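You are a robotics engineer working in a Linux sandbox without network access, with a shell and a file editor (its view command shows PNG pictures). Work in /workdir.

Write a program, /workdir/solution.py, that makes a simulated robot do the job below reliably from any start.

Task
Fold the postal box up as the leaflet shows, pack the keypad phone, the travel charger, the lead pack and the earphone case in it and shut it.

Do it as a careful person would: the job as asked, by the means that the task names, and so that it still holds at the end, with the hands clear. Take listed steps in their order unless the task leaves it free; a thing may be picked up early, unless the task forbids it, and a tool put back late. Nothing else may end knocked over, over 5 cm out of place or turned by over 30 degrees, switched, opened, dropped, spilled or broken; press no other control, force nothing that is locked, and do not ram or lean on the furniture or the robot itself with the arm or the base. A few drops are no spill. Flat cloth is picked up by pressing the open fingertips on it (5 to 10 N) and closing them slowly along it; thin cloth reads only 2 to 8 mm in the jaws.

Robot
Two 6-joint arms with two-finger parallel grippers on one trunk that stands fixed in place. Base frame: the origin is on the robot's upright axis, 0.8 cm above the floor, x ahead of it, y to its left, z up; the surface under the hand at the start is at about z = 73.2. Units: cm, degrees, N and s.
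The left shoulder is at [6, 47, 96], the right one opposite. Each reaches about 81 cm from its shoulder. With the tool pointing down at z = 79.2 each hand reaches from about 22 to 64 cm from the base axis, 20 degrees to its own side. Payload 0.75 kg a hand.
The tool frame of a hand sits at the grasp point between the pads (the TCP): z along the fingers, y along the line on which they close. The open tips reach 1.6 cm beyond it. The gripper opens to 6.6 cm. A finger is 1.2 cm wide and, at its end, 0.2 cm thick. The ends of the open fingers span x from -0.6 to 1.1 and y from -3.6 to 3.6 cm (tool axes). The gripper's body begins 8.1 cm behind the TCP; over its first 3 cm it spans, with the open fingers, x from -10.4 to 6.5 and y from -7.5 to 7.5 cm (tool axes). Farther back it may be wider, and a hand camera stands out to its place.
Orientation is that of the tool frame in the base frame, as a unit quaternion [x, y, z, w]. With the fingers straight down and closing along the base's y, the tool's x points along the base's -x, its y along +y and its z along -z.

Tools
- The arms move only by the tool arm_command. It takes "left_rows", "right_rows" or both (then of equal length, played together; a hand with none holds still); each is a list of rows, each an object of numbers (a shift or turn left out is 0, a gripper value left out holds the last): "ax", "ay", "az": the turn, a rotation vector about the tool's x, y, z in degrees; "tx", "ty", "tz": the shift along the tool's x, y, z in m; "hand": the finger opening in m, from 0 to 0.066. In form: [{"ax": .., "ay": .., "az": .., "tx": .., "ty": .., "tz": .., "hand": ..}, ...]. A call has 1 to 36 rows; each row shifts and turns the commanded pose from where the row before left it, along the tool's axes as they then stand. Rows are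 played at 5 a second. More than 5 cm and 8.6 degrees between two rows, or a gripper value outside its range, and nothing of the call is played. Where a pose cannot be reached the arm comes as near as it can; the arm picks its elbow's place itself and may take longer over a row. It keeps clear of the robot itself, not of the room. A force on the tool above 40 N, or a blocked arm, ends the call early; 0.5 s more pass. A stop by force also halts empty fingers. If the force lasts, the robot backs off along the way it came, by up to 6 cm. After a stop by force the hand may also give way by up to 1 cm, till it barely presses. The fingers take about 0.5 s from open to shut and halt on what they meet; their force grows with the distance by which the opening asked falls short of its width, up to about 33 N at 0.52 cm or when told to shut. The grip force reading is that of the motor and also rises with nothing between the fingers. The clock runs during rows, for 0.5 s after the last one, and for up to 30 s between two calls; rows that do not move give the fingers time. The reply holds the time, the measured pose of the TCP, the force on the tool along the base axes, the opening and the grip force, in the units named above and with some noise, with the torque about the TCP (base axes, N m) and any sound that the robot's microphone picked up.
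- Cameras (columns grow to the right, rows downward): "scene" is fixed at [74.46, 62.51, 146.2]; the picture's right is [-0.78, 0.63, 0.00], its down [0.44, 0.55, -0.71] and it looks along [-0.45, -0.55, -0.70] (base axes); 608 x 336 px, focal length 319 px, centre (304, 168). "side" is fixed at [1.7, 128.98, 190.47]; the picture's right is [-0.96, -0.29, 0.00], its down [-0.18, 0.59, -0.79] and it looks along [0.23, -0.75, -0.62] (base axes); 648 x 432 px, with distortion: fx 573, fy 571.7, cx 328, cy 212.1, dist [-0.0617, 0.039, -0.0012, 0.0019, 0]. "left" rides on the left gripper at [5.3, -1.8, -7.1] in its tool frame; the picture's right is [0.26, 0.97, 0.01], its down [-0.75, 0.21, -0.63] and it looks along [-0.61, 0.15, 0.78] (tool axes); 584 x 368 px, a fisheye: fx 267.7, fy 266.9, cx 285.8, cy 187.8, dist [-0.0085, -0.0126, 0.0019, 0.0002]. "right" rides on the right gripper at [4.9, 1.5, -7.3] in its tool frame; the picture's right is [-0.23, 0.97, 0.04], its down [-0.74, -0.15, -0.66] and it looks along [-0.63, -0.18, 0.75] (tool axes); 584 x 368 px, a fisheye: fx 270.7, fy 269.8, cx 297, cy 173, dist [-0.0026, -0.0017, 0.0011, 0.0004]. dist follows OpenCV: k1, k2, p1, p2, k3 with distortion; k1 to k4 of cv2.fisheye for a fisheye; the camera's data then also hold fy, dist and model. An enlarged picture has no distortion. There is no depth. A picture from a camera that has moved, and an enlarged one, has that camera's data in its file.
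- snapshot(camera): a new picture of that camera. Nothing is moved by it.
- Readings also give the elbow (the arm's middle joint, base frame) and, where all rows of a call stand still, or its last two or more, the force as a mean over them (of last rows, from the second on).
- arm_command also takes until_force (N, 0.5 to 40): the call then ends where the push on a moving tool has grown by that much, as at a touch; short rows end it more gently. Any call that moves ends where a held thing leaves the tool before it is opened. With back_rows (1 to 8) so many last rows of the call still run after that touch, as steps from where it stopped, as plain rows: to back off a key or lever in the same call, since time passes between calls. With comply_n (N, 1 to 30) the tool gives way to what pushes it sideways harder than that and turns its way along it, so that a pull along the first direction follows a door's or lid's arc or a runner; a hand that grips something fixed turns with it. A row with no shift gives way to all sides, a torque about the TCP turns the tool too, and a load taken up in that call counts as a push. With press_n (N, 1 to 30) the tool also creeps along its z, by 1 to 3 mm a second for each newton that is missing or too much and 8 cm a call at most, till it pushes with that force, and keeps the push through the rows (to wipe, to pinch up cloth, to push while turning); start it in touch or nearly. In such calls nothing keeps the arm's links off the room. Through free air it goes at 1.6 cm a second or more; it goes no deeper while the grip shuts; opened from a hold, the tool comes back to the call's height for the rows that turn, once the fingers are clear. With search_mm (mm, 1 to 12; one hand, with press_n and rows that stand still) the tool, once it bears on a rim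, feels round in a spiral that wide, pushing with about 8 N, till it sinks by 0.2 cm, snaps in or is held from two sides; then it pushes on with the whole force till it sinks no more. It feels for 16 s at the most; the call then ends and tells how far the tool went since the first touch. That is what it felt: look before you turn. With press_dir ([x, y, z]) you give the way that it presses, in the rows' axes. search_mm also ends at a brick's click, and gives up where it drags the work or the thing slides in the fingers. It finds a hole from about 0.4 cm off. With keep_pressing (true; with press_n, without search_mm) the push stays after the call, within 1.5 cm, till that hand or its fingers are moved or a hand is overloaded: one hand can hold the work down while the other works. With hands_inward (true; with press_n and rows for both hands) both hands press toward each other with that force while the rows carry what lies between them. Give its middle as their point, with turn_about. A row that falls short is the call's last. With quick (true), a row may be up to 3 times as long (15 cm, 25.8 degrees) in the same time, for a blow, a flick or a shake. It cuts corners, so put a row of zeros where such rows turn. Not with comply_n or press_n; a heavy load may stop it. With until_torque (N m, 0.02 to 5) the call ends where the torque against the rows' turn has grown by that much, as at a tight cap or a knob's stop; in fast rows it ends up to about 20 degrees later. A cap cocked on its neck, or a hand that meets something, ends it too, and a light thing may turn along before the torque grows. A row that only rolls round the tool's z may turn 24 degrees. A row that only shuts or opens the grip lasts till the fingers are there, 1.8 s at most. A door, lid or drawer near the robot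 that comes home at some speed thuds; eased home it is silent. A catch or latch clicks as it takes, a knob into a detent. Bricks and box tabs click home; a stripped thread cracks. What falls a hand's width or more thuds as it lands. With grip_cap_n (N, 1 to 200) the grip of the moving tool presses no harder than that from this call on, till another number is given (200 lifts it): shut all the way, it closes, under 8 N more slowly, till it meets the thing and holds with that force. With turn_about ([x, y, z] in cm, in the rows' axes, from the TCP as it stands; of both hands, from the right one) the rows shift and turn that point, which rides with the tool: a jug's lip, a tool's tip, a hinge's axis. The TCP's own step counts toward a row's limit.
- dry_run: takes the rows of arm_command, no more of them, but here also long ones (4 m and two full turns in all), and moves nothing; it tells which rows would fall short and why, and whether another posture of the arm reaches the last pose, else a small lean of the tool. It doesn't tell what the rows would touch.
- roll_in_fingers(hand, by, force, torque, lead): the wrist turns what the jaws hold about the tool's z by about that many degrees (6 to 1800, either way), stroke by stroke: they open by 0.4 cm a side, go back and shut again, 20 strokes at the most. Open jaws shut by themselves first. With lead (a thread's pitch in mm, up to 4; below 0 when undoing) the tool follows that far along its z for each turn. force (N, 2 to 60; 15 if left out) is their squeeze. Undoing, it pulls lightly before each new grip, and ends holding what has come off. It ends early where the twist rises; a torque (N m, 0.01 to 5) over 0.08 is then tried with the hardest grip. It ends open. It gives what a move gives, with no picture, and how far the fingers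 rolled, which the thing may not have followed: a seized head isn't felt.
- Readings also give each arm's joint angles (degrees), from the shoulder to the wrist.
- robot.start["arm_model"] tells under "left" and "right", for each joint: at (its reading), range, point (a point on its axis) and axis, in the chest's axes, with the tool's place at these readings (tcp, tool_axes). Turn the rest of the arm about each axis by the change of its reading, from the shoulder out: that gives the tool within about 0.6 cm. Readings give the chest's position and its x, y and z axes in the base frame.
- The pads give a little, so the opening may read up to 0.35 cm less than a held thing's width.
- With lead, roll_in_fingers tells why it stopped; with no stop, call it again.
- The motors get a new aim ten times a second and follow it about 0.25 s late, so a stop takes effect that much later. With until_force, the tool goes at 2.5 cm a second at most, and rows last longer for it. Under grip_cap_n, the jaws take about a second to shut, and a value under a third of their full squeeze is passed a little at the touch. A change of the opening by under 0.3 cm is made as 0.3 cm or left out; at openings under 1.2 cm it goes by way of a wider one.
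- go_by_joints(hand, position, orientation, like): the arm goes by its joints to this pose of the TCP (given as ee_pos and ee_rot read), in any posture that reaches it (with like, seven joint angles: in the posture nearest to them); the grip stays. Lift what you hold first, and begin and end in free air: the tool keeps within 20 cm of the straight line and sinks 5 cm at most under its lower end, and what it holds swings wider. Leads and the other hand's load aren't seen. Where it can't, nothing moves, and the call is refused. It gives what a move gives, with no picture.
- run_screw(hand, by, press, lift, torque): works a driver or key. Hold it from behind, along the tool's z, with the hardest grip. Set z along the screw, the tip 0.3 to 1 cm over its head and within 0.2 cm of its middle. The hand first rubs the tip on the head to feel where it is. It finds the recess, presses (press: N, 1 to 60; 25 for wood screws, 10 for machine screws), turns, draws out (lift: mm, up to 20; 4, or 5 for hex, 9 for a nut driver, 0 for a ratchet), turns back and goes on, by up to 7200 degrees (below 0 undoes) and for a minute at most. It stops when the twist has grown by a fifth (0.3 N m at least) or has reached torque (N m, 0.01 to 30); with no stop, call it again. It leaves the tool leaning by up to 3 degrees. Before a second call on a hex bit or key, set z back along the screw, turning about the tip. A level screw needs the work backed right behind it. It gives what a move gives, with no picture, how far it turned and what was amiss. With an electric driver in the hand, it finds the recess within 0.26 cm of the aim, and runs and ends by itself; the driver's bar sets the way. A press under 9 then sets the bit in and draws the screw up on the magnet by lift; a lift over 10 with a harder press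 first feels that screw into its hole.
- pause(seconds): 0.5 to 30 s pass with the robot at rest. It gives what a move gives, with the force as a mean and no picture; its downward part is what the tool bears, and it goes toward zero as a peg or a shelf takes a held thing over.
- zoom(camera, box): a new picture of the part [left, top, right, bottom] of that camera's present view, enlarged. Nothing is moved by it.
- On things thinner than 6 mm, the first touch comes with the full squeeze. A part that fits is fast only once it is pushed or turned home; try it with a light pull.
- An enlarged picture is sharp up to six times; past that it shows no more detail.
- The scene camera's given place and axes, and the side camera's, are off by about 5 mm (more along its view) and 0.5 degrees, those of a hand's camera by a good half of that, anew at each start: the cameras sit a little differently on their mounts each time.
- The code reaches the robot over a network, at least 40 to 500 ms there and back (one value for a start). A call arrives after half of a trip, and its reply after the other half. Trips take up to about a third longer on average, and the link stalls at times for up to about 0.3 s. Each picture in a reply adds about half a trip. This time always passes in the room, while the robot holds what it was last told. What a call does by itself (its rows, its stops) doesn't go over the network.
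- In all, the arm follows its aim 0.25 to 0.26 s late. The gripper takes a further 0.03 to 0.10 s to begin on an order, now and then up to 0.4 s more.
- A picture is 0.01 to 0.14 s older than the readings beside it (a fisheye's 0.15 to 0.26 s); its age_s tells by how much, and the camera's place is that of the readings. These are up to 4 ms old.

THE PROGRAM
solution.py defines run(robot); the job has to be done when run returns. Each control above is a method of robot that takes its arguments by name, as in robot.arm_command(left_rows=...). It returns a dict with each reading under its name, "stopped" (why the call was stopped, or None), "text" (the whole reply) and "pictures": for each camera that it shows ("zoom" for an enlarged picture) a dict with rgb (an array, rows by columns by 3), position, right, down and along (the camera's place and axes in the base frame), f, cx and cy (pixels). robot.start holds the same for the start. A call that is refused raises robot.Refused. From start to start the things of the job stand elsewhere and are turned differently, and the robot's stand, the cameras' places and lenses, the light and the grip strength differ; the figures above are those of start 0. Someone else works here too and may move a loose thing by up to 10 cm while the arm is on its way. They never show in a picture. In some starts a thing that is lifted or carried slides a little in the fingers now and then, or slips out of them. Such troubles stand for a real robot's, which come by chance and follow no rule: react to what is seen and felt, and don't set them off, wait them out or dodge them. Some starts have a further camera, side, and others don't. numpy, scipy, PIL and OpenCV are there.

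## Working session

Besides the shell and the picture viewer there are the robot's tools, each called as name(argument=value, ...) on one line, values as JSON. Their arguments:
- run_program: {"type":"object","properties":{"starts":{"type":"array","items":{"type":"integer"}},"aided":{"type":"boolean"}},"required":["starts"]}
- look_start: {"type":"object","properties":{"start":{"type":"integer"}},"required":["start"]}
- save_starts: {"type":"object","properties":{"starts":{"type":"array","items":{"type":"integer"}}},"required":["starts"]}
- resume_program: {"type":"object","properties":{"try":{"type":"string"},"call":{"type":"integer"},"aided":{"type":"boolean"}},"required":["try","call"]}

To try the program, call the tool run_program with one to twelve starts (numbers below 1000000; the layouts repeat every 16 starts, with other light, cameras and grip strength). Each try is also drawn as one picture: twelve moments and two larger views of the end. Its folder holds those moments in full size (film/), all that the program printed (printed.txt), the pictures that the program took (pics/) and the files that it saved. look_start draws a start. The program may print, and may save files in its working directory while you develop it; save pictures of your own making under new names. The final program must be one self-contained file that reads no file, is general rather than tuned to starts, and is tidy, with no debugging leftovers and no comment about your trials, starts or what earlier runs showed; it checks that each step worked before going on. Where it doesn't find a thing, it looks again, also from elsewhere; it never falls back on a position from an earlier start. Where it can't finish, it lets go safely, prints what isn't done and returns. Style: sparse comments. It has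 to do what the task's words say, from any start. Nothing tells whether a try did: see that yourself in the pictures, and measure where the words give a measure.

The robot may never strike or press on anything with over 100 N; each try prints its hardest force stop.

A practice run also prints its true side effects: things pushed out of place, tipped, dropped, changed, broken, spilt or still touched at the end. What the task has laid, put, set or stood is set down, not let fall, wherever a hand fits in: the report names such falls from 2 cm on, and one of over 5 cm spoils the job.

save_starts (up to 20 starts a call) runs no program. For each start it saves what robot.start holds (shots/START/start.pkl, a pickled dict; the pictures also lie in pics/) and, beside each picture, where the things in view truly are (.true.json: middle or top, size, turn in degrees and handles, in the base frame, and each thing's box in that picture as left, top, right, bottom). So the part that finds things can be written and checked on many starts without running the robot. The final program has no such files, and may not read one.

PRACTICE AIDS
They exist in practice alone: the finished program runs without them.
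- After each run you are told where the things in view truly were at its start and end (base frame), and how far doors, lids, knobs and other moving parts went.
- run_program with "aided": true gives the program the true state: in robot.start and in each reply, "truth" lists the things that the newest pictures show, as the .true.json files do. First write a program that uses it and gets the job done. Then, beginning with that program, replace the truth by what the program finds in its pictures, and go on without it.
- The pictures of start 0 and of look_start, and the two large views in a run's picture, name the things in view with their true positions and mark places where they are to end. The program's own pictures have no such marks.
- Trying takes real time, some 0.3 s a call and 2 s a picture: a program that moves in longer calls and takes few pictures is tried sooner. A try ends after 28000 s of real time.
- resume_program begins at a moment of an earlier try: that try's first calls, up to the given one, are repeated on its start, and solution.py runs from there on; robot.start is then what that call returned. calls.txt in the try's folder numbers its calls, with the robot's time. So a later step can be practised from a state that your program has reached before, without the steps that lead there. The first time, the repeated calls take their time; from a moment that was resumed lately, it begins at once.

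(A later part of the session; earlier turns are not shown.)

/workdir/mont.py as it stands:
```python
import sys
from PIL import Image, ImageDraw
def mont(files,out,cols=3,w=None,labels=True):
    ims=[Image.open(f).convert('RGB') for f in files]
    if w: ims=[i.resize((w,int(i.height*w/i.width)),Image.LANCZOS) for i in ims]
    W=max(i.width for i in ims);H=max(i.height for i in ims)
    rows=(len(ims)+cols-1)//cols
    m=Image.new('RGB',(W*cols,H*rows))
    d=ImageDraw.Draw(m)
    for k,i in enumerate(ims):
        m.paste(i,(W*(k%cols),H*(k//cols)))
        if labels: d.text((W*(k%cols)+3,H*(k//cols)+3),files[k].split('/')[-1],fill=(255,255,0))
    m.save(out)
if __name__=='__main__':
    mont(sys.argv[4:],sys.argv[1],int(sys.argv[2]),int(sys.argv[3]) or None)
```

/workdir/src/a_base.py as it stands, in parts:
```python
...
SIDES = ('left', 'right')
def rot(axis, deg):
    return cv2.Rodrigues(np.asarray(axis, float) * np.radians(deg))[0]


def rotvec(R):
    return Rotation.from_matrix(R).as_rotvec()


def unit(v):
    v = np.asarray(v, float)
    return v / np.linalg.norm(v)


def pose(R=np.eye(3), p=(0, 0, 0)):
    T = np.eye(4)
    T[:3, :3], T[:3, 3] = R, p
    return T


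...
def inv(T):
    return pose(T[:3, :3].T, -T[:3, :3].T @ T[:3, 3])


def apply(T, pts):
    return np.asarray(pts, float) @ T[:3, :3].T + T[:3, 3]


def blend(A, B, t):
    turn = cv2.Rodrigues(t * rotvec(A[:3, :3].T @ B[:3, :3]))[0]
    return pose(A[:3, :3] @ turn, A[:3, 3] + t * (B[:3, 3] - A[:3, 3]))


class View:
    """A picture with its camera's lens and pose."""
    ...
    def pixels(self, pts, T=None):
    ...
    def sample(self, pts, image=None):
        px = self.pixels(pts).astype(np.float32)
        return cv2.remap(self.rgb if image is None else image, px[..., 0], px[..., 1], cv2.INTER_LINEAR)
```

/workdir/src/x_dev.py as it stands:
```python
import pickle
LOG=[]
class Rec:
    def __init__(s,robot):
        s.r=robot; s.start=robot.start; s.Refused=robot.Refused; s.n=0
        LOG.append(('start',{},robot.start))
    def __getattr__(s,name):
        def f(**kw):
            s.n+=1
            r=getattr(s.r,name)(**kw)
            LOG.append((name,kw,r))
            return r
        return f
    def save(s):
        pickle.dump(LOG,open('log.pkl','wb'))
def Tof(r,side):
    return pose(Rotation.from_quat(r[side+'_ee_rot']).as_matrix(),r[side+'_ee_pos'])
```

View /tmp/a.png

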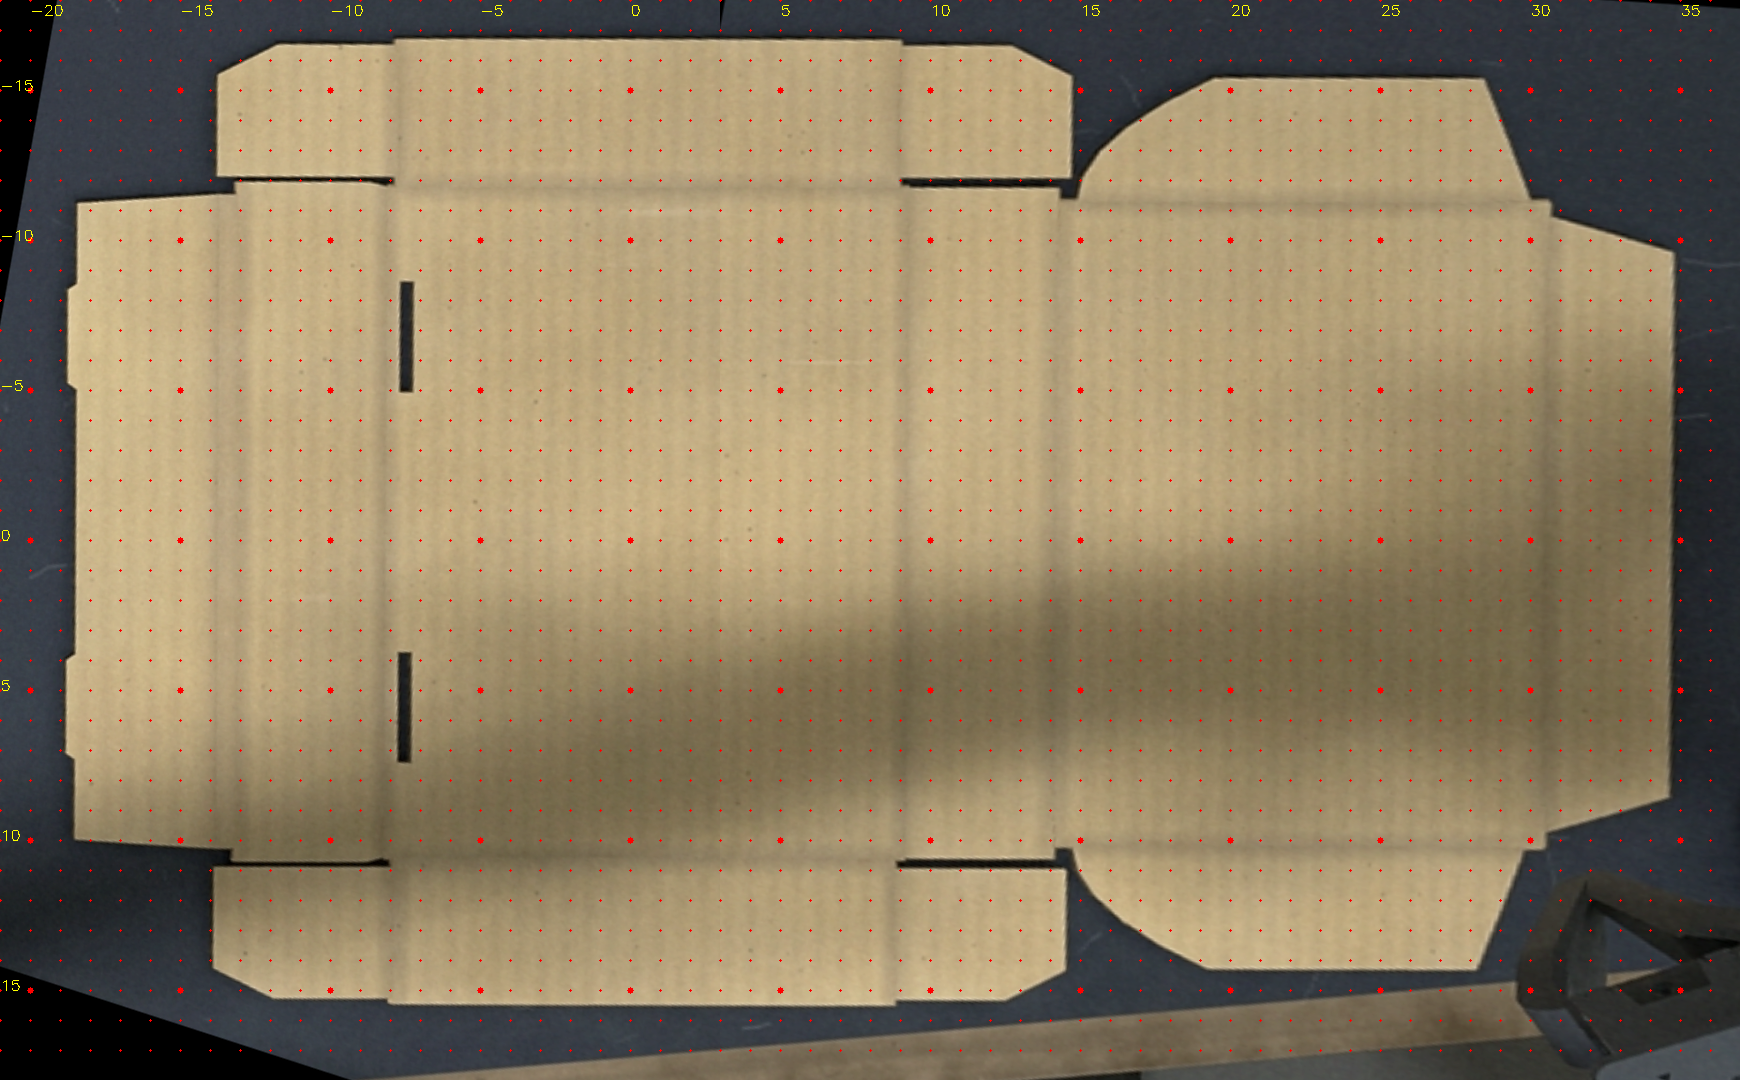

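```bash
cd /workdir; cat > src/b_kin.py <<'E'

class Kinematics:
    """Six joints with a spherical wrist, built from the robot's own model."""

    def __init__(self, start, side):
        m = start['arm_model'][side]
        used = [i for i, r in enumerate(m['range']) if r[1] > r[0]]
        chest = pose(np.array(start['chest axes'], float).T, start['chest position'])
        self.used = used
        self.limits = np.array(m['range'], float)[used]
        self.axis = np.array([unit(chest[:3, :3] @ m['axis'][i]) for i in used])
        self.point = apply(chest, np.array(m['point'])[used])
        self.tool = chest @ pose(Rotation.from_matrix(np.array(m['tool_axes']).T).as_matrix(), m['tcp'])
        self.tool, self.axis, self.point = self.chain(-np.array(m['at'])[used])
        self.shoulder = self.point[1]
        self.wrist = apply(inv(self.tool), self.point[4])

    def chain(self, q):
        R, t = np.eye(3), np.zeros(3)
        axes, points = [], []
        for a, p, angle in zip(self.axis, self.point, q):
            axes.append(R @ a)
            points.append(R @ p + t)
            R = R @ rot(a, angle)
            t = points[-1] - R @ p
        return pose(R, t) @ self.tool, np.array(axes), np.array(points)

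    def forward(self, q):
        return self.chain(q)[0]

    def jacobian(self, q):
        T, axes, points = self.chain(q)
        return np.vstack([np.cross(axes, T[:3, 3] - points).T, axes.T])

    def inverse(self, T, near=None):
        """Joint angles for a pose; beyond reach the elbow's angle turns negative."""
        d = apply(T, self.wrist) - self.shoulder
        upper, fore = self.point[2] - self.point[1], self.point[4] - self.point[2]
        a, b, c = np.linalg.norm(upper), np.linalg.norm(fore), np.linalg.norm(d)
        rise = np.arctan2(d[2], np.hypot(d[0], d[1]))
        over = max(c - a - b, 0) / a
        up = rise + np.arccos(np.clip((a * a + c * c - b * b) / (2 * a * c), -1, 1)) - over
        down = rise - np.arccos(np.clip((b * b + c * c - a * a) / (2 * b * c), -1, 1)) + over
        q = np.zeros(6)
        q[0] = np.degrees(np.arctan2(d[1], d[0])) * np.sign(self.axis[0, 2])
        q[1] = np.degrees(np.arctan2(upper[2], upper[0]) - up)
        q[2] = np.degrees(np.arctan2(fore[2], fore[0]) - down) - q[1]
        frame = np.array([np.cross(self.axis[4], self.axis[3]), self.axis[4], self.axis[3]]).T
        W = frame.T @ self.tool[:3, :3] @ self.forward(q)[:3, :3].T @ T[:3, :3] @ self.tool[:3, :3].T @ frame
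        sign = np.sign(self.axis[5] @ self.axis[3])
        q[3:] = np.degrees([np.arctan2(W[1, 2], W[0, 2]), np.arccos(np.clip(W[2, 2], -1, 1)),
                            sign * np.arctan2(W[2, 1], -W[2, 0])])
        flipped = q * [1, 1, 1, 1, -1, 1] - np.sign(q) * [0, 0, 0, 180, 0, 180]
        roll = 0 if near is None else near[3]
        return q if abs(q[3] - roll) <= abs(flipped[3] - roll) + (60 if near is None else 0) else flipped

E
cat > /tmp/t.py <<'E'
for f in ('a_base','b_kin','x_dev'): exec(open(f'src/{f}.py').read())
np.set_printoptions(precision=2,suppress=True,linewidth=150)
L=pickle.load(open('runs/005_start6/log.pkl','rb'))
for s in SIDES:
    K=Kinematics(L[0][2],s)
    print(np.c_[K.axis,K.point],K.tool,K.wrist)
    for n,k,r in L[::9]:
        if s+'_ee_pos' in r:
            q=np.array(r[s+'_joint angles'])[K.used]
            print(q,K.inverse(Tof(r,s))-q)
for c in ('scene','side'):print({k:v for k,v in L[0][2]['pictures'][c].items() if k!='rgb'})
E
python3 /tmp/t.py
```

```text
[[  0.     0.    -1.     5.99  47.01  91.21]
 [ -0.     1.     0.     5.99  47.01  96.01]
 [ -0.     1.     0.    11.94  47.01 126.  ]
 [  0.    -0.    -1.    11.94  47.01 146.01]
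 [ -0.     1.    -0.    11.94  47.02 156.01]
 [  0.     0.    -1.    11.94  47.01 166.48]] [[  1.     0.    -0.    11.93]
 [ -0.     1.     0.    47.01]
 [  0.    -0.     1.   175.98]
 [  0.     0.     0.     1.  ]] [ -0.01   0.   -19.97]
[60.3 15.  70.8  0.  95.4 59.9] [ 0.03  0.07 -0.07 -0.03  0.11  0.03]
[47.7 40.9 77.8  0.4 61.  47.6] [-0.03  0.05 -0.06 -0.01  0.01 -0.05]
[47.3 38.8 78.2  0.4 62.9 47. ] [ 0.03  0.11 -0.06  0.09 -0.01 -0.17]
[ 45.   55.6  16.9  15.2 119.8  50.6] [ 0.04  0.77 -1.52  0.1   0.81  0.21]
[ 66.6  32.1  94.6 -14.4  48.7  72.9] [-0.06  0.11 -0.15  0.07  0.12 -0.13]
[  49.7   40.1   56.5  -15.2   56.1 -158. ] [ 0.02  0.17 -0.15  0.04  0.12 -0.03]
[  70.8   65.9   14.4  -19.6   74.1 -153.7] [ 0.06  1.4  -2.69  0.06  1.36 -0.42]
[[  0.     0.     1.     5.99 -46.99  91.2 ]
 [  0.     1.     0.     5.99 -46.99  96.01]
 [  0.     1.    -0.    11.94 -46.99 126.01]
 [ -0.    -0.     1.    11.94 -46.99 146.01]
 [  0.     1.     0.    11.94 -46.99 156.02]
 [ -0.     0.     1.    11.94 -46.99 166.5 ]] [[  1.    -0.    -0.    11.93]
 [  0.     1.     0.   -46.99]
 [  0.    -0.     1.   175.99]
 [  0.     0.     0.     1.  ]] [ -0.01   0.   -19.97]
[50.5  8.6 78.8  0.  93.8 50.2] [-0.04  0.07 -0.01 -0.    0.09 -0.02]
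[ 22.5  -6.7 109.4   0.5  77.6  22.4] [-0.05  0.02  0.02  0.02 -0.   -0.12]
[ 22.5  -6.7 109.4   0.5  77.6  22.4] [-0.05  0.02  0.02  0.02 -0.   -0.12]
[ 22.4  -6.7 109.4   0.5  77.6  22.3] [ 0.02  0.01  0.04  0.02 -0.    0.06]
[ 22.4  -6.7 109.4   0.5  77.6  22.3] [ 0.02  0.01  0.04  0.02 -0.    0.06]
[ 22.4  -6.7 109.4   0.5  77.6  22.3] [-0.    0.    0.05  0.02 -0.    0.05]
[ 22.4  -6.7 109.4   0.5  77.6  22.3] [-0.    0.    0.05  0.02 -0.    0.05]
{'position': array([-28.22,  31.74, 144.11]), 'right': array([-0.53, -0.85,  0.  ]), 'down': array([-0.52,  0.33, -0.79]), 'along': array([ 0.67, -0.42, -0.62]), 'f': 461.6, 'cx': 304.0, 'cy': 168.0, 'age_s': 0.088}
{'position': array([ 45.24,  58.52, 159.29]), 'right': array([-1.,  0.,  0.]), 'down': array([ 0.  ,  0.79, -0.62]), 'along': array([-0.  , -0.62, -0.79]), 'f': 421.5, 'cx': 325.0, 'cy': 222.2, 'fy': 420.4, 'dist': array([-0.06, -0.  ,  0.  , -0.  ,  0.  ]), 'model': 'radial', 'age_s': 0.115}
```

```bash
cd /workdir; cat > src/x_m.py <<'E'
np.set_printoptions(precision=2,suppress=True,linewidth=170)
DOWN=np.diag([-1.,1,-1])
def aim(head,tilt,roll=0):
    return rot(Z,head)@rot(Y,-tilt)@DOWN@rot(Z,roll)
class M:
    def __init__(s,robot):
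        s.robot=robot; s.cmd={k:Tof(robot.start,k) for k in SIDES}; s.r=robot.start
        s.K={k:Kinematics(robot.start,k) for k in SIDES}
    def ok(s,side,T):
        K=s.K[side];q=K.inverse(T)
        return q[2]>22 and abs(q[3])<120 and 12<q[4]<120 and abs(q[5])<168
    def play(s,side,Ts,hand=None,hold=0,quiet=False,**kw):
        rows=[];P=s.cmd[side]
        for Q in Ts:
            D=inv(P)@Q;P=Q
            w=np.degrees(rotvec(D[:3,:3]));t=D[:3,3]/100
            rows.append(dict(ax=w[0],ay=w[1],az=w[2],tx=t[0],ty=t[1],tz=t[2]))
            if hand is not None: rows[-1]['hand']=hand/100
        rows+=[{'tx':0}]*hold
        for i in range(0,len(rows),36):
            s.r=s.robot.arm_command(**{side+'_rows':rows[i:i+36]},**kw)
        T=s.cmd[side]=Ts[-1]
        s.r['cmd']=dict(s.cmd)
        G=Tof(s.r,side)
        if not quiet or s.r['stopped']: print(side,s.r['clock'],T[:3,3].round(1),'err',(G[:3,3]-T[:3,3]).round(2),np.degrees(rotvec(G[:3,:3]@T[:3,:3].T)).round(1),s.r[side+'_force'],s.r['stopped'])
        return s.r
    def joint(s,side,T,**kw):
        K=s.K[side];a=K.inverse(s.cmd[side]);b=K.inverse(T)
        n=int(max(np.abs(b-a)[:3].sum()/3.5,np.abs(b-a).sum()/8))+1
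        return s.play(side,[K.forward(a+(b-a)*(i+1)/n) for i in range(n-1)]+[T],**kw)
    def go(s,side,T,step=3,astep=7,**kw):
        A=s.cmd[side]
        n=int(max(np.linalg.norm(T[:3,3]-A[:3,3])/step,np.degrees(np.linalg.norm(rotvec(A[:3,:3].T@T[:3,:3])))/astep))+1
        return s.play(side,[blend(A,T,(i+1)/n) for i in range(n)],**kw)
E
cat > /tmp/e2.py <<'E'
def run(robot):
    robot=Rec(robot); m=M(robot)
    rng=np.random.default_rng(1)
    try:
        park={'left':pose(aim(0,10),[38,47,100]),'right':pose(aim(0,10),[38,-47,100])}
        for s in SIDES: m.joint(s,park[s],quiet=True)
        c=robot.start['pictures']['side']['position']
        if abs(c[0]-45.24)<0.1:
            p=np.array([43,13,95.]);v=unit(p-c)
            z=np.array([0.6,0.63,-0.49]);z=unit(z-v*(v@z))
            for roll,h in ((-135,6.6),(-90,6.6),(-45,6.6),(0,6.6),(0,0),(45,0),(90,0),(160,3)):
                T=pose(np.array([v,np.cross(z,v),z]).T@rot(Z,roll),p)
                if not m.ok('right',T): print('skip',roll);continue
                m.joint('right',T,hand=h,hold=2,quiet=True)
                V=View(robot.start['pictures']['side']);u=V.pixels(p-3*z)
                robot.zoom(camera='side',box=[int(u[0]-54),int(u[1]-36),int(u[0]+54),int(u[1]+36)])
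                if roll in(-90,0) and h>1:
                    u=V.pixels(p-10*z);robot.zoom(camera='side',box=[int(u[0]-135),int(u[1]-90),int(u[0]+135),int(u[1]+90)])
                robot.snapshot(camera='right')
            m.joint('right',park['right'],hand=6.6,quiet=True)
        for s,sg in (('left',1),('right',-1)):
            n=0
            while n<22:
                p=np.array([rng.uniform(32,52),sg*rng.uniform(-10,18),rng.uniform(87,97)])
                T=pose(aim(-sg*rng.uniform(20,100),rng.uniform(0,65),rng.uniform(-170,170)),p)
                if not m.ok(s,T):continue
                look=T[:3,:3]@np.array([-0.62,0,0.78])
                if look[2]>-0.55: continue
                n+=1
                m.joint(s,T,hold=2,quiet=True)
                robot.snapshot(camera=s)
            m.joint(s,park[s],quiet=True)
    finally:
        robot.save()
E
cat src/a_base.py src/b_kin.py src/x_dev.py src/x_m.py /tmp/e2.py > solution.py
```

```text
(no output)
```

run_program(starts=[6,12], aided=true)

```text
start 6: the program ran to its end; ended at 394 s after 137 calls; force stops 0; side effects: none; picture: runs/006_start6/film.png
truly, at the start (base frame, cm): postal box middle [42.6, 4.8, 75.0], turned -170.0 degrees; keypad phone middle [28.9, 32.0, 75.7], turned 128.0 degrees; postal box inside top [42.6, 4.6, 75.1], turned -170.0 degrees; travel charger middle [50.0, 32.9, 75.8], turned 174.0 degrees; lead pack middle [46.4, -41.3, 75.8], turned -123.0 degrees; earphone case middle [38.7, -36.0, 75.8], turned -59.0 degrees; postal box right front ear middle [27.2, 13.6, 75.0], turned to -0.0 degrees (shut 90.0, open 0.0); postal box right lid wing middle [33.9, -19.1, 75.0], turned to 0.0 degrees (shut 90.0, open 0.0); postal box right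 side middle [29.1, 2.5, 75.0], turned to 0.0 degrees (shut 90.0, open 0.0); postal box right back ear middle [31.0, -8.4, 75.0], turned to 0.0 degrees (shut 90.0, open 0.0); postal box front wall middle [40.7, 15.7, 75.0], turned to -0.0 degrees (shut 90.0, open 0.0); postal box wall top middle [40.2, 18.5, 75.0], turned to -0.0 degrees (shut 90.0, open 0.0); postal box lid middle [46.2, -16.6, 75.0], turned to 0.0 degrees (shut 90.0, open 0.0); postal box inner wall middle [39.7, 21.2, 75.0], turned to -0.0 degrees (shut 90.0, open 0.0); postal box back wall middle [44.4, -6.2, 75.0], turned to -0.0 degrees (shut 90.0, open 0.0); postal box lid flap middle [48.0, -26.6, 75.0], turned to 0.0 degrees (shut 90.0, open 0.0)
truly, at the end (base frame, cm): postal box middle [42.6, 4.8, 75.0], turned -170.0 degrees; keypad phone middle [28.9, 32.0, 75.7], turned 128.0 degrees; postal box inside top [42.6, 4.6, 75.1], turned -170.0 degrees; travel charger middle [50.0, 32.9, 75.8], turned 174.0 degrees; lead pack middle [46.4, -41.3, 75.8], turned -123.0 degrees; earphone case middle [38.7, -36.0, 75.8], turned -59.0 degrees; postal box lid flap middle [48.0, -26.6, 75.0], turned to 0.0 degrees (shut 90.0, open 0.0); postal box inner wall middle [39.7, 21.2, 75.0], turned to -0.0 degrees (shut 90.0, open 0.0); postal box wall top middle [40.2, 18.5, 75.0], turned to -0.0 degrees (shut 90.0, open 0.0); postal box right lid wing middle [33.9, -19.1, 75.0], turned to 0.0 degrees (shut 90.0, open 0.0); label carton middle [70.2, 52.3, 80.1], turned -64.0 degrees; postal box front wall middle [40.7, 15.7, 75.0], turned to -0.0 degrees (shut 90.0, open 0.0); postal box lid middle [46.2, -16.6, 75.0], turned to 0.0 degrees (shut 90.0, open 0.0); postal box left front ear middle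 [54.1, 18.2, 75.0], turned to -0.0 degrees (shut 90.0, open 0.0); postal box right front ear middle [27.2, 13.6, 75.0], turned to -0.0 degrees (shut 90.0, open 0.0)
truly, parts that move: postal box right front ear turns from 90 (shut) to 0 (open) degrees: -0 at the start, -0 to -0 on the way, -0 at the end; postal box right lid wing turns from 90 (shut) to 0 (open) degrees: 0 at the start, 0 to 0 on the way, 0 at the end; postal box right side turns from 90 (shut) to 0 (open) degrees: 0 at the start, 0 to 0 on the way, 0 at the end; postal box right back ear turns from 90 (shut) to 0 (open) degrees: 0 at the start, 0 to 0 on the way, 0 at the end; postal box front wall turns from 90 (shut) to 0 (open) degrees: -0 at the start, -0 to -0 on the way, -0 at the end; postal box wall top turns from 90 (shut) to 0 (open) degrees: -0 at the start, -0 to -0 on the way, -0 at the end; postal box lid turns from 90 (shut) to 0 (open) degrees: 0 at the start, 0 to 0 on the way, 0 at the end; postal box inner wall turns from 90 (shut) to 0 (open) degrees: -0 at the start, -0 to -0 on the way, -0 at the end

start 12: the program ran to its end; ended at 333 s after 107 calls; force stops 0; side effects: none; picture: runs/006_start12/film.png
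truly, at the start (base frame, cm): postal box middle [42.2, -2.1, 73.6], turned -176.0 degrees; keypad phone middle [43.6, 25.2, 74.2], turned 86.0 degrees; postal box inside top [42.2, -2.2, 73.7], turned -176.0 degrees; travel charger middle [47.7, -45.6, 74.5], turned 55.0 degrees; lead pack middle [63.3, 21.8, 74.5], turned -115.0 degrees; earphone case middle [59.1, -34.2, 74.4], turned -70.0 degrees; postal box lid middle [43.5, -23.7, 73.6], turned to 0.0 degrees (shut 90.0, open 0.0); postal box right lid wing middle [31.0, -24.8, 73.6], turned to 0.0 degrees (shut 90.0, open 0.0); postal box back wall middle [42.9, -13.2, 73.6], turned to -0.0 degrees (shut 90.0, open 0.0); postal box lid flap middle [44.2, -33.9, 73.6], turned to 0.0 degrees (shut 90.0, open 0.0); postal box right back ear middle [29.3, -13.9, 73.6], turned to 0.0 degrees (shut 90.0, open 0.0); postal box left lid wing middle [56.1, -23.3, 73.6], turned to 0.0 degrees (shut 90.0, open 0.0); postal box left back ear middle [56.5, -12.3, 73.6], turned to 0.0 degrees (shut 90.0, open 0.0); postal box right side middle [28.6, -2.9, 73.6], turned to 0.0 degrees (shut 90.0, open 0.0); postal box right front ear middle [27.9, 8.3, 73.6], turned to -0.0 degrees (shut 90.0, open 0.0); postal box wall top middle [41.3, 11.8, 73.6], turned to -0.0 degrees (shut 90.0, open 0.0)
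truly, at the end (base frame, cm): postal box middle [42.2, -2.1, 73.6], turned -176.0 degrees; keypad phone middle [43.6, 25.2, 74.2], turned 86.0 degrees; postal box inside top [42.2, -2.2, 73.7], turned -176.0 degrees; travel charger middle [47.7, -45.6, 74.5], turned 55.0 degrees; lead pack middle [63.3, 21.8, 74.5], turned -115.0 degrees; earphone case middle [59.1, -34.2, 74.4], turned -70.0 degrees; postal box lid flap middle [44.2, -33.9, 73.6], turned to 0.0 degrees (shut 90.0, open 0.0); postal box right lid wing middle [31.0, -24.8, 73.6], turned to 0.0 degrees (shut 90.0, open 0.0); postal box lid middle [43.5, -23.7, 73.6], turned to 0.0 degrees (shut 90.0, open 0.0); postal box left lid wing middle [56.1, -23.3, 73.6], turned to 0.0 degrees (shut 90.0, open 0.0); postal box inner wall middle [41.2, 14.6, 73.6], turned to -0.0 degrees (shut 90.0, open 0.0); postal box back wall middle [42.9, -13.2, 73.6], turned to -0.0 degrees (shut 90.0, open 0.0); postal box right back ear middle [29.3, -13.9, 73.6], turned to 0.0 degrees (shut 90.0, open 0.0); postal box wall top middle [41.3, 11.8, 73.6], turned to -0.0 degrees (shut 90.0, open 0.0)
truly, parts that move: postal box lid turns from 90 (shut) to 0 (open) degrees: 0 at the start, 0 to 0 on the way, 0 at the end; postal box right lid wing turns from 90 (shut) to 0 (open) degrees: 0 at the start, 0 to 0 on the way, 0 at the end; postal box back wall turns from 90 (shut) to 0 (open) degrees: -0 at the start, -0 to -0 on the way, -0 at the end; postal box lid flap turns from 90 (shut) to 0 (open) degrees: 0 at the start, 0 to 0 on the way, 0 at the end; postal box right back ear turns from 90 (shut) to 0 (open) degrees: 0 at the start, 0 to 0 on the way, 0 at the end; postal box left lid wing turns from 90 (shut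) to 0 (open) degrees: 0 at the start, 0 to 0 on the way, 0 at the end; postal box left back ear turns from 90 (shut) to 0 (open) degrees: 0 at the start, 0 to 0 on the way, 0 at the end; postal box right side turns from 90 (shut) to 0 (open) degrees: 0 at the start, 0 to 0 on the way, 0 at the end
```

```bash
cd /workdir; ls runs; D=$(ls -d runs/*start6|tail -1); python3 mont.py /tmp/a.png 3 0 $(ls $D/pics/*zoom.png | head -9); python3 -c "
from PIL import Image
import numpy as np
a=np.array(Image.open('/tmp/a.png'))/255.
Image.fromarray((a**0.55*255).astype('uint8')).save('/tmp/a.png')"
```

```text
002_start0
003_start6
005_start6
006_start12
006_start6
```

View /tmp/a.png

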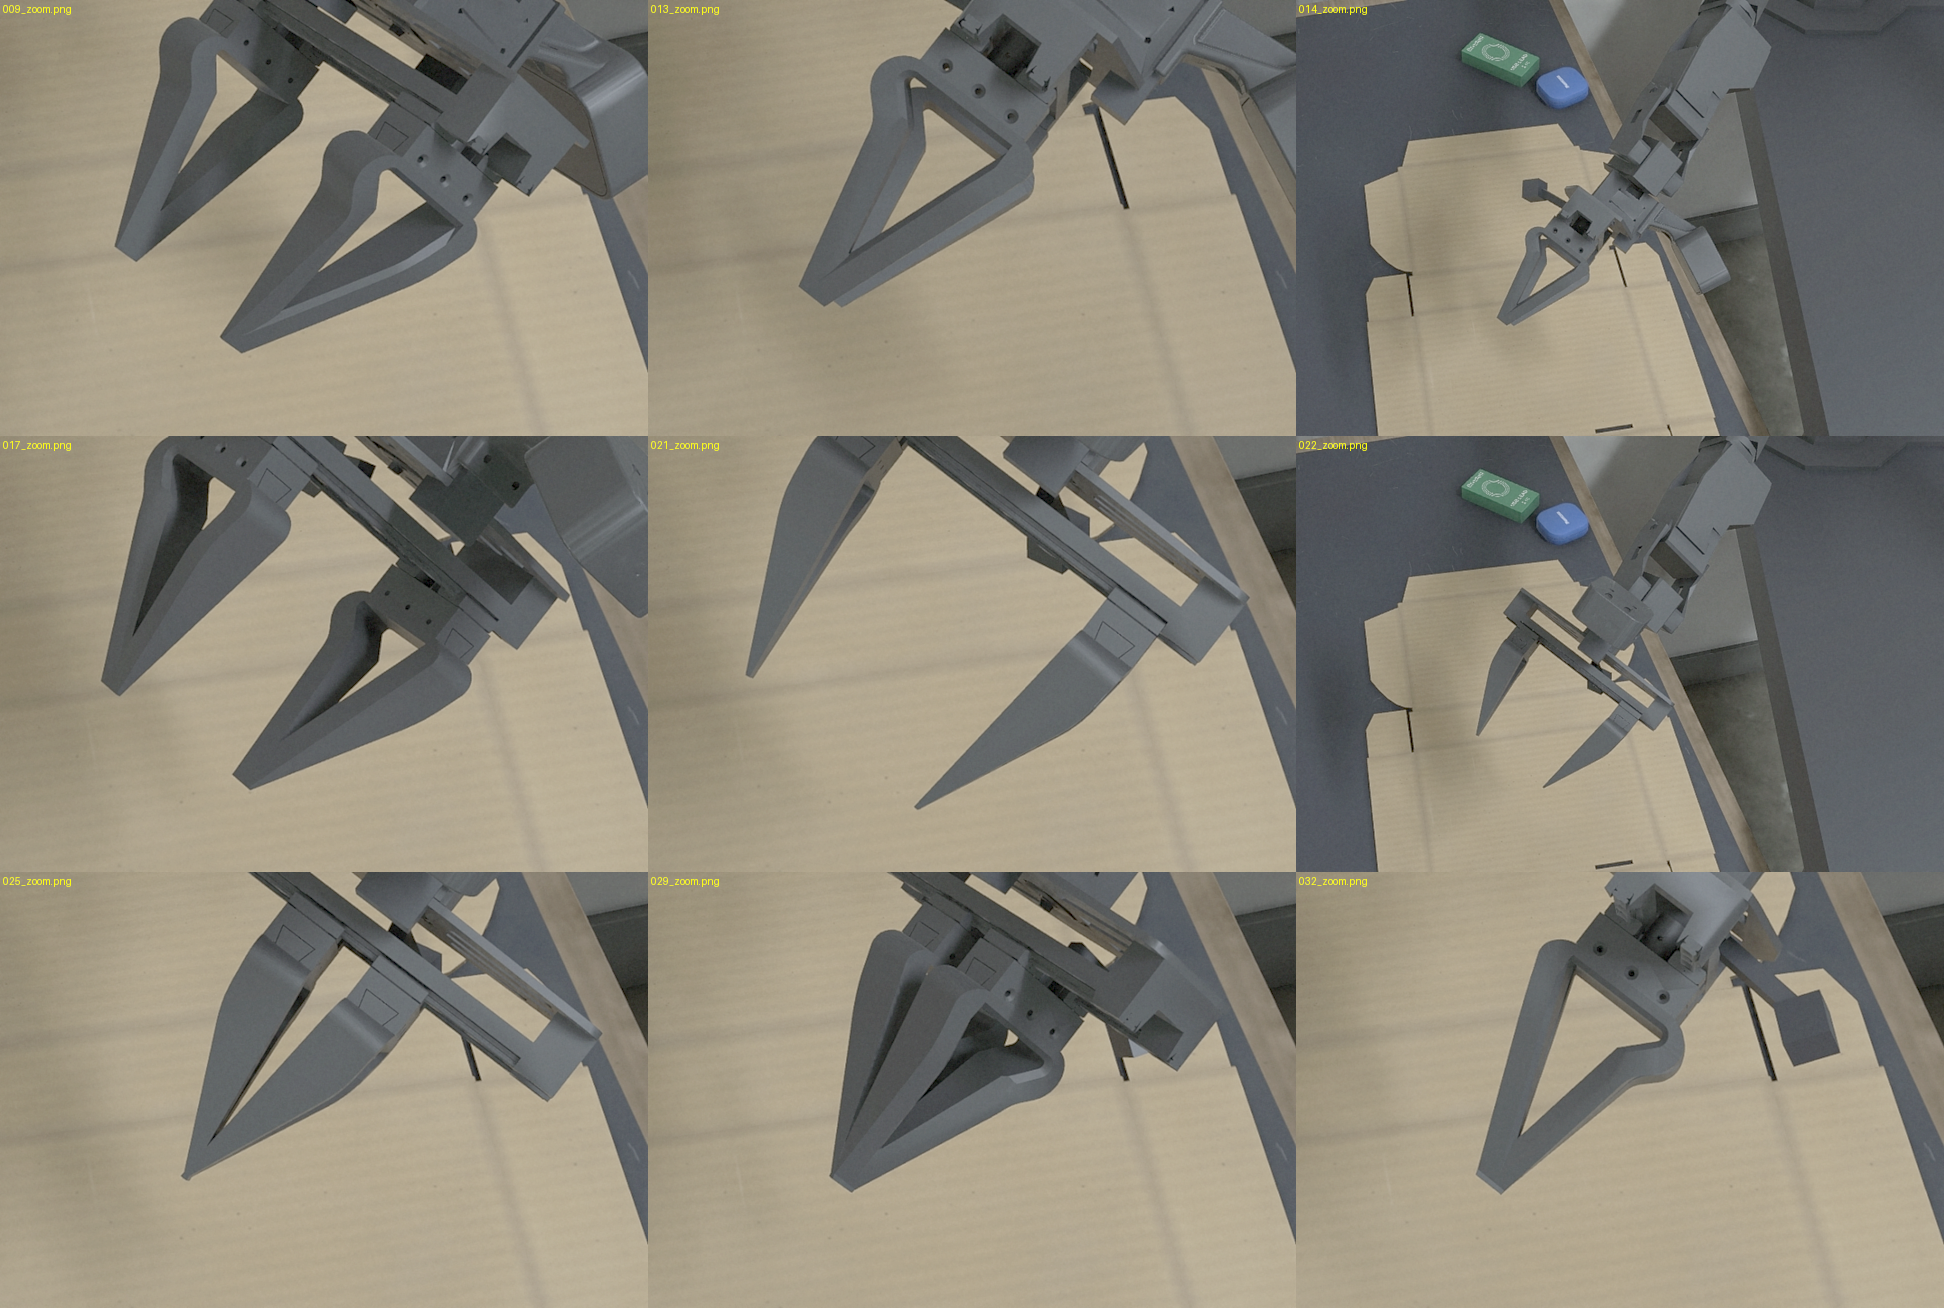

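```bash
cd /workdir; cat > /tmp/r.py <<'E'
for f in ('a_base','b_kin','x_dev','x_m'): exec(open(f'src/{f}.py').read())
L=pickle.load(open('runs/006_start6/log.pkl','rb'))
zs=[]
for n,k,r in L:
    if 'right_ee_pos' in r: T=Tof(r,'right')
    if n=='zoom': zs.append((View(r['pictures']['zoom']),T))
def show(i,ax,off,S,u0,u1,z0,z1):
    V,T=zs[i]
    us=np.arange(u0,u1,1/S);zz=np.arange(z0,z1,1/S)
    U,W=np.meshgrid(us,zz,indexing='ij')
    G=np.zeros(U.shape+(3,));G[...,ax]=U;G[...,2]=W;G[...,1-ax]=off
    im=((V.sample(apply(T,G))/255.)**0.55*255).astype(np.uint8)
    for u in range(u0,u1):
        for z in range(z0,z1): cv2.circle(im,((z-z0)*S,(u-u0)*S),1 if u%5 or z%5 else 3,(255,0,0),-1)
    for u in range(u0,u1):
        if u%5==0: cv2.putText(im,'xy'[ax]+str(u),(0,(u-u0)*S),0,0.5,(255,255,0))
    for z in range(z0,z1):
        if z%5==0: cv2.putText(im,str(z),((z-z0)*S,15),0,0.5,(255,255,0))
    return im
im=np.vstack([np.hstack([show(1,0,-4,60,-5,5,-10,3),show(2,0,0,24,-14,11,-30,3)]),np.hstack([show(4,1,0,60,-7,7,-10,3),show(5,1,0,24,-18,17,-30,3)])])
cv2.imwrite('/tmp/a.png',im[...,::-1])
E
python3 /tmp/r.py
```

```text
(no output)
```

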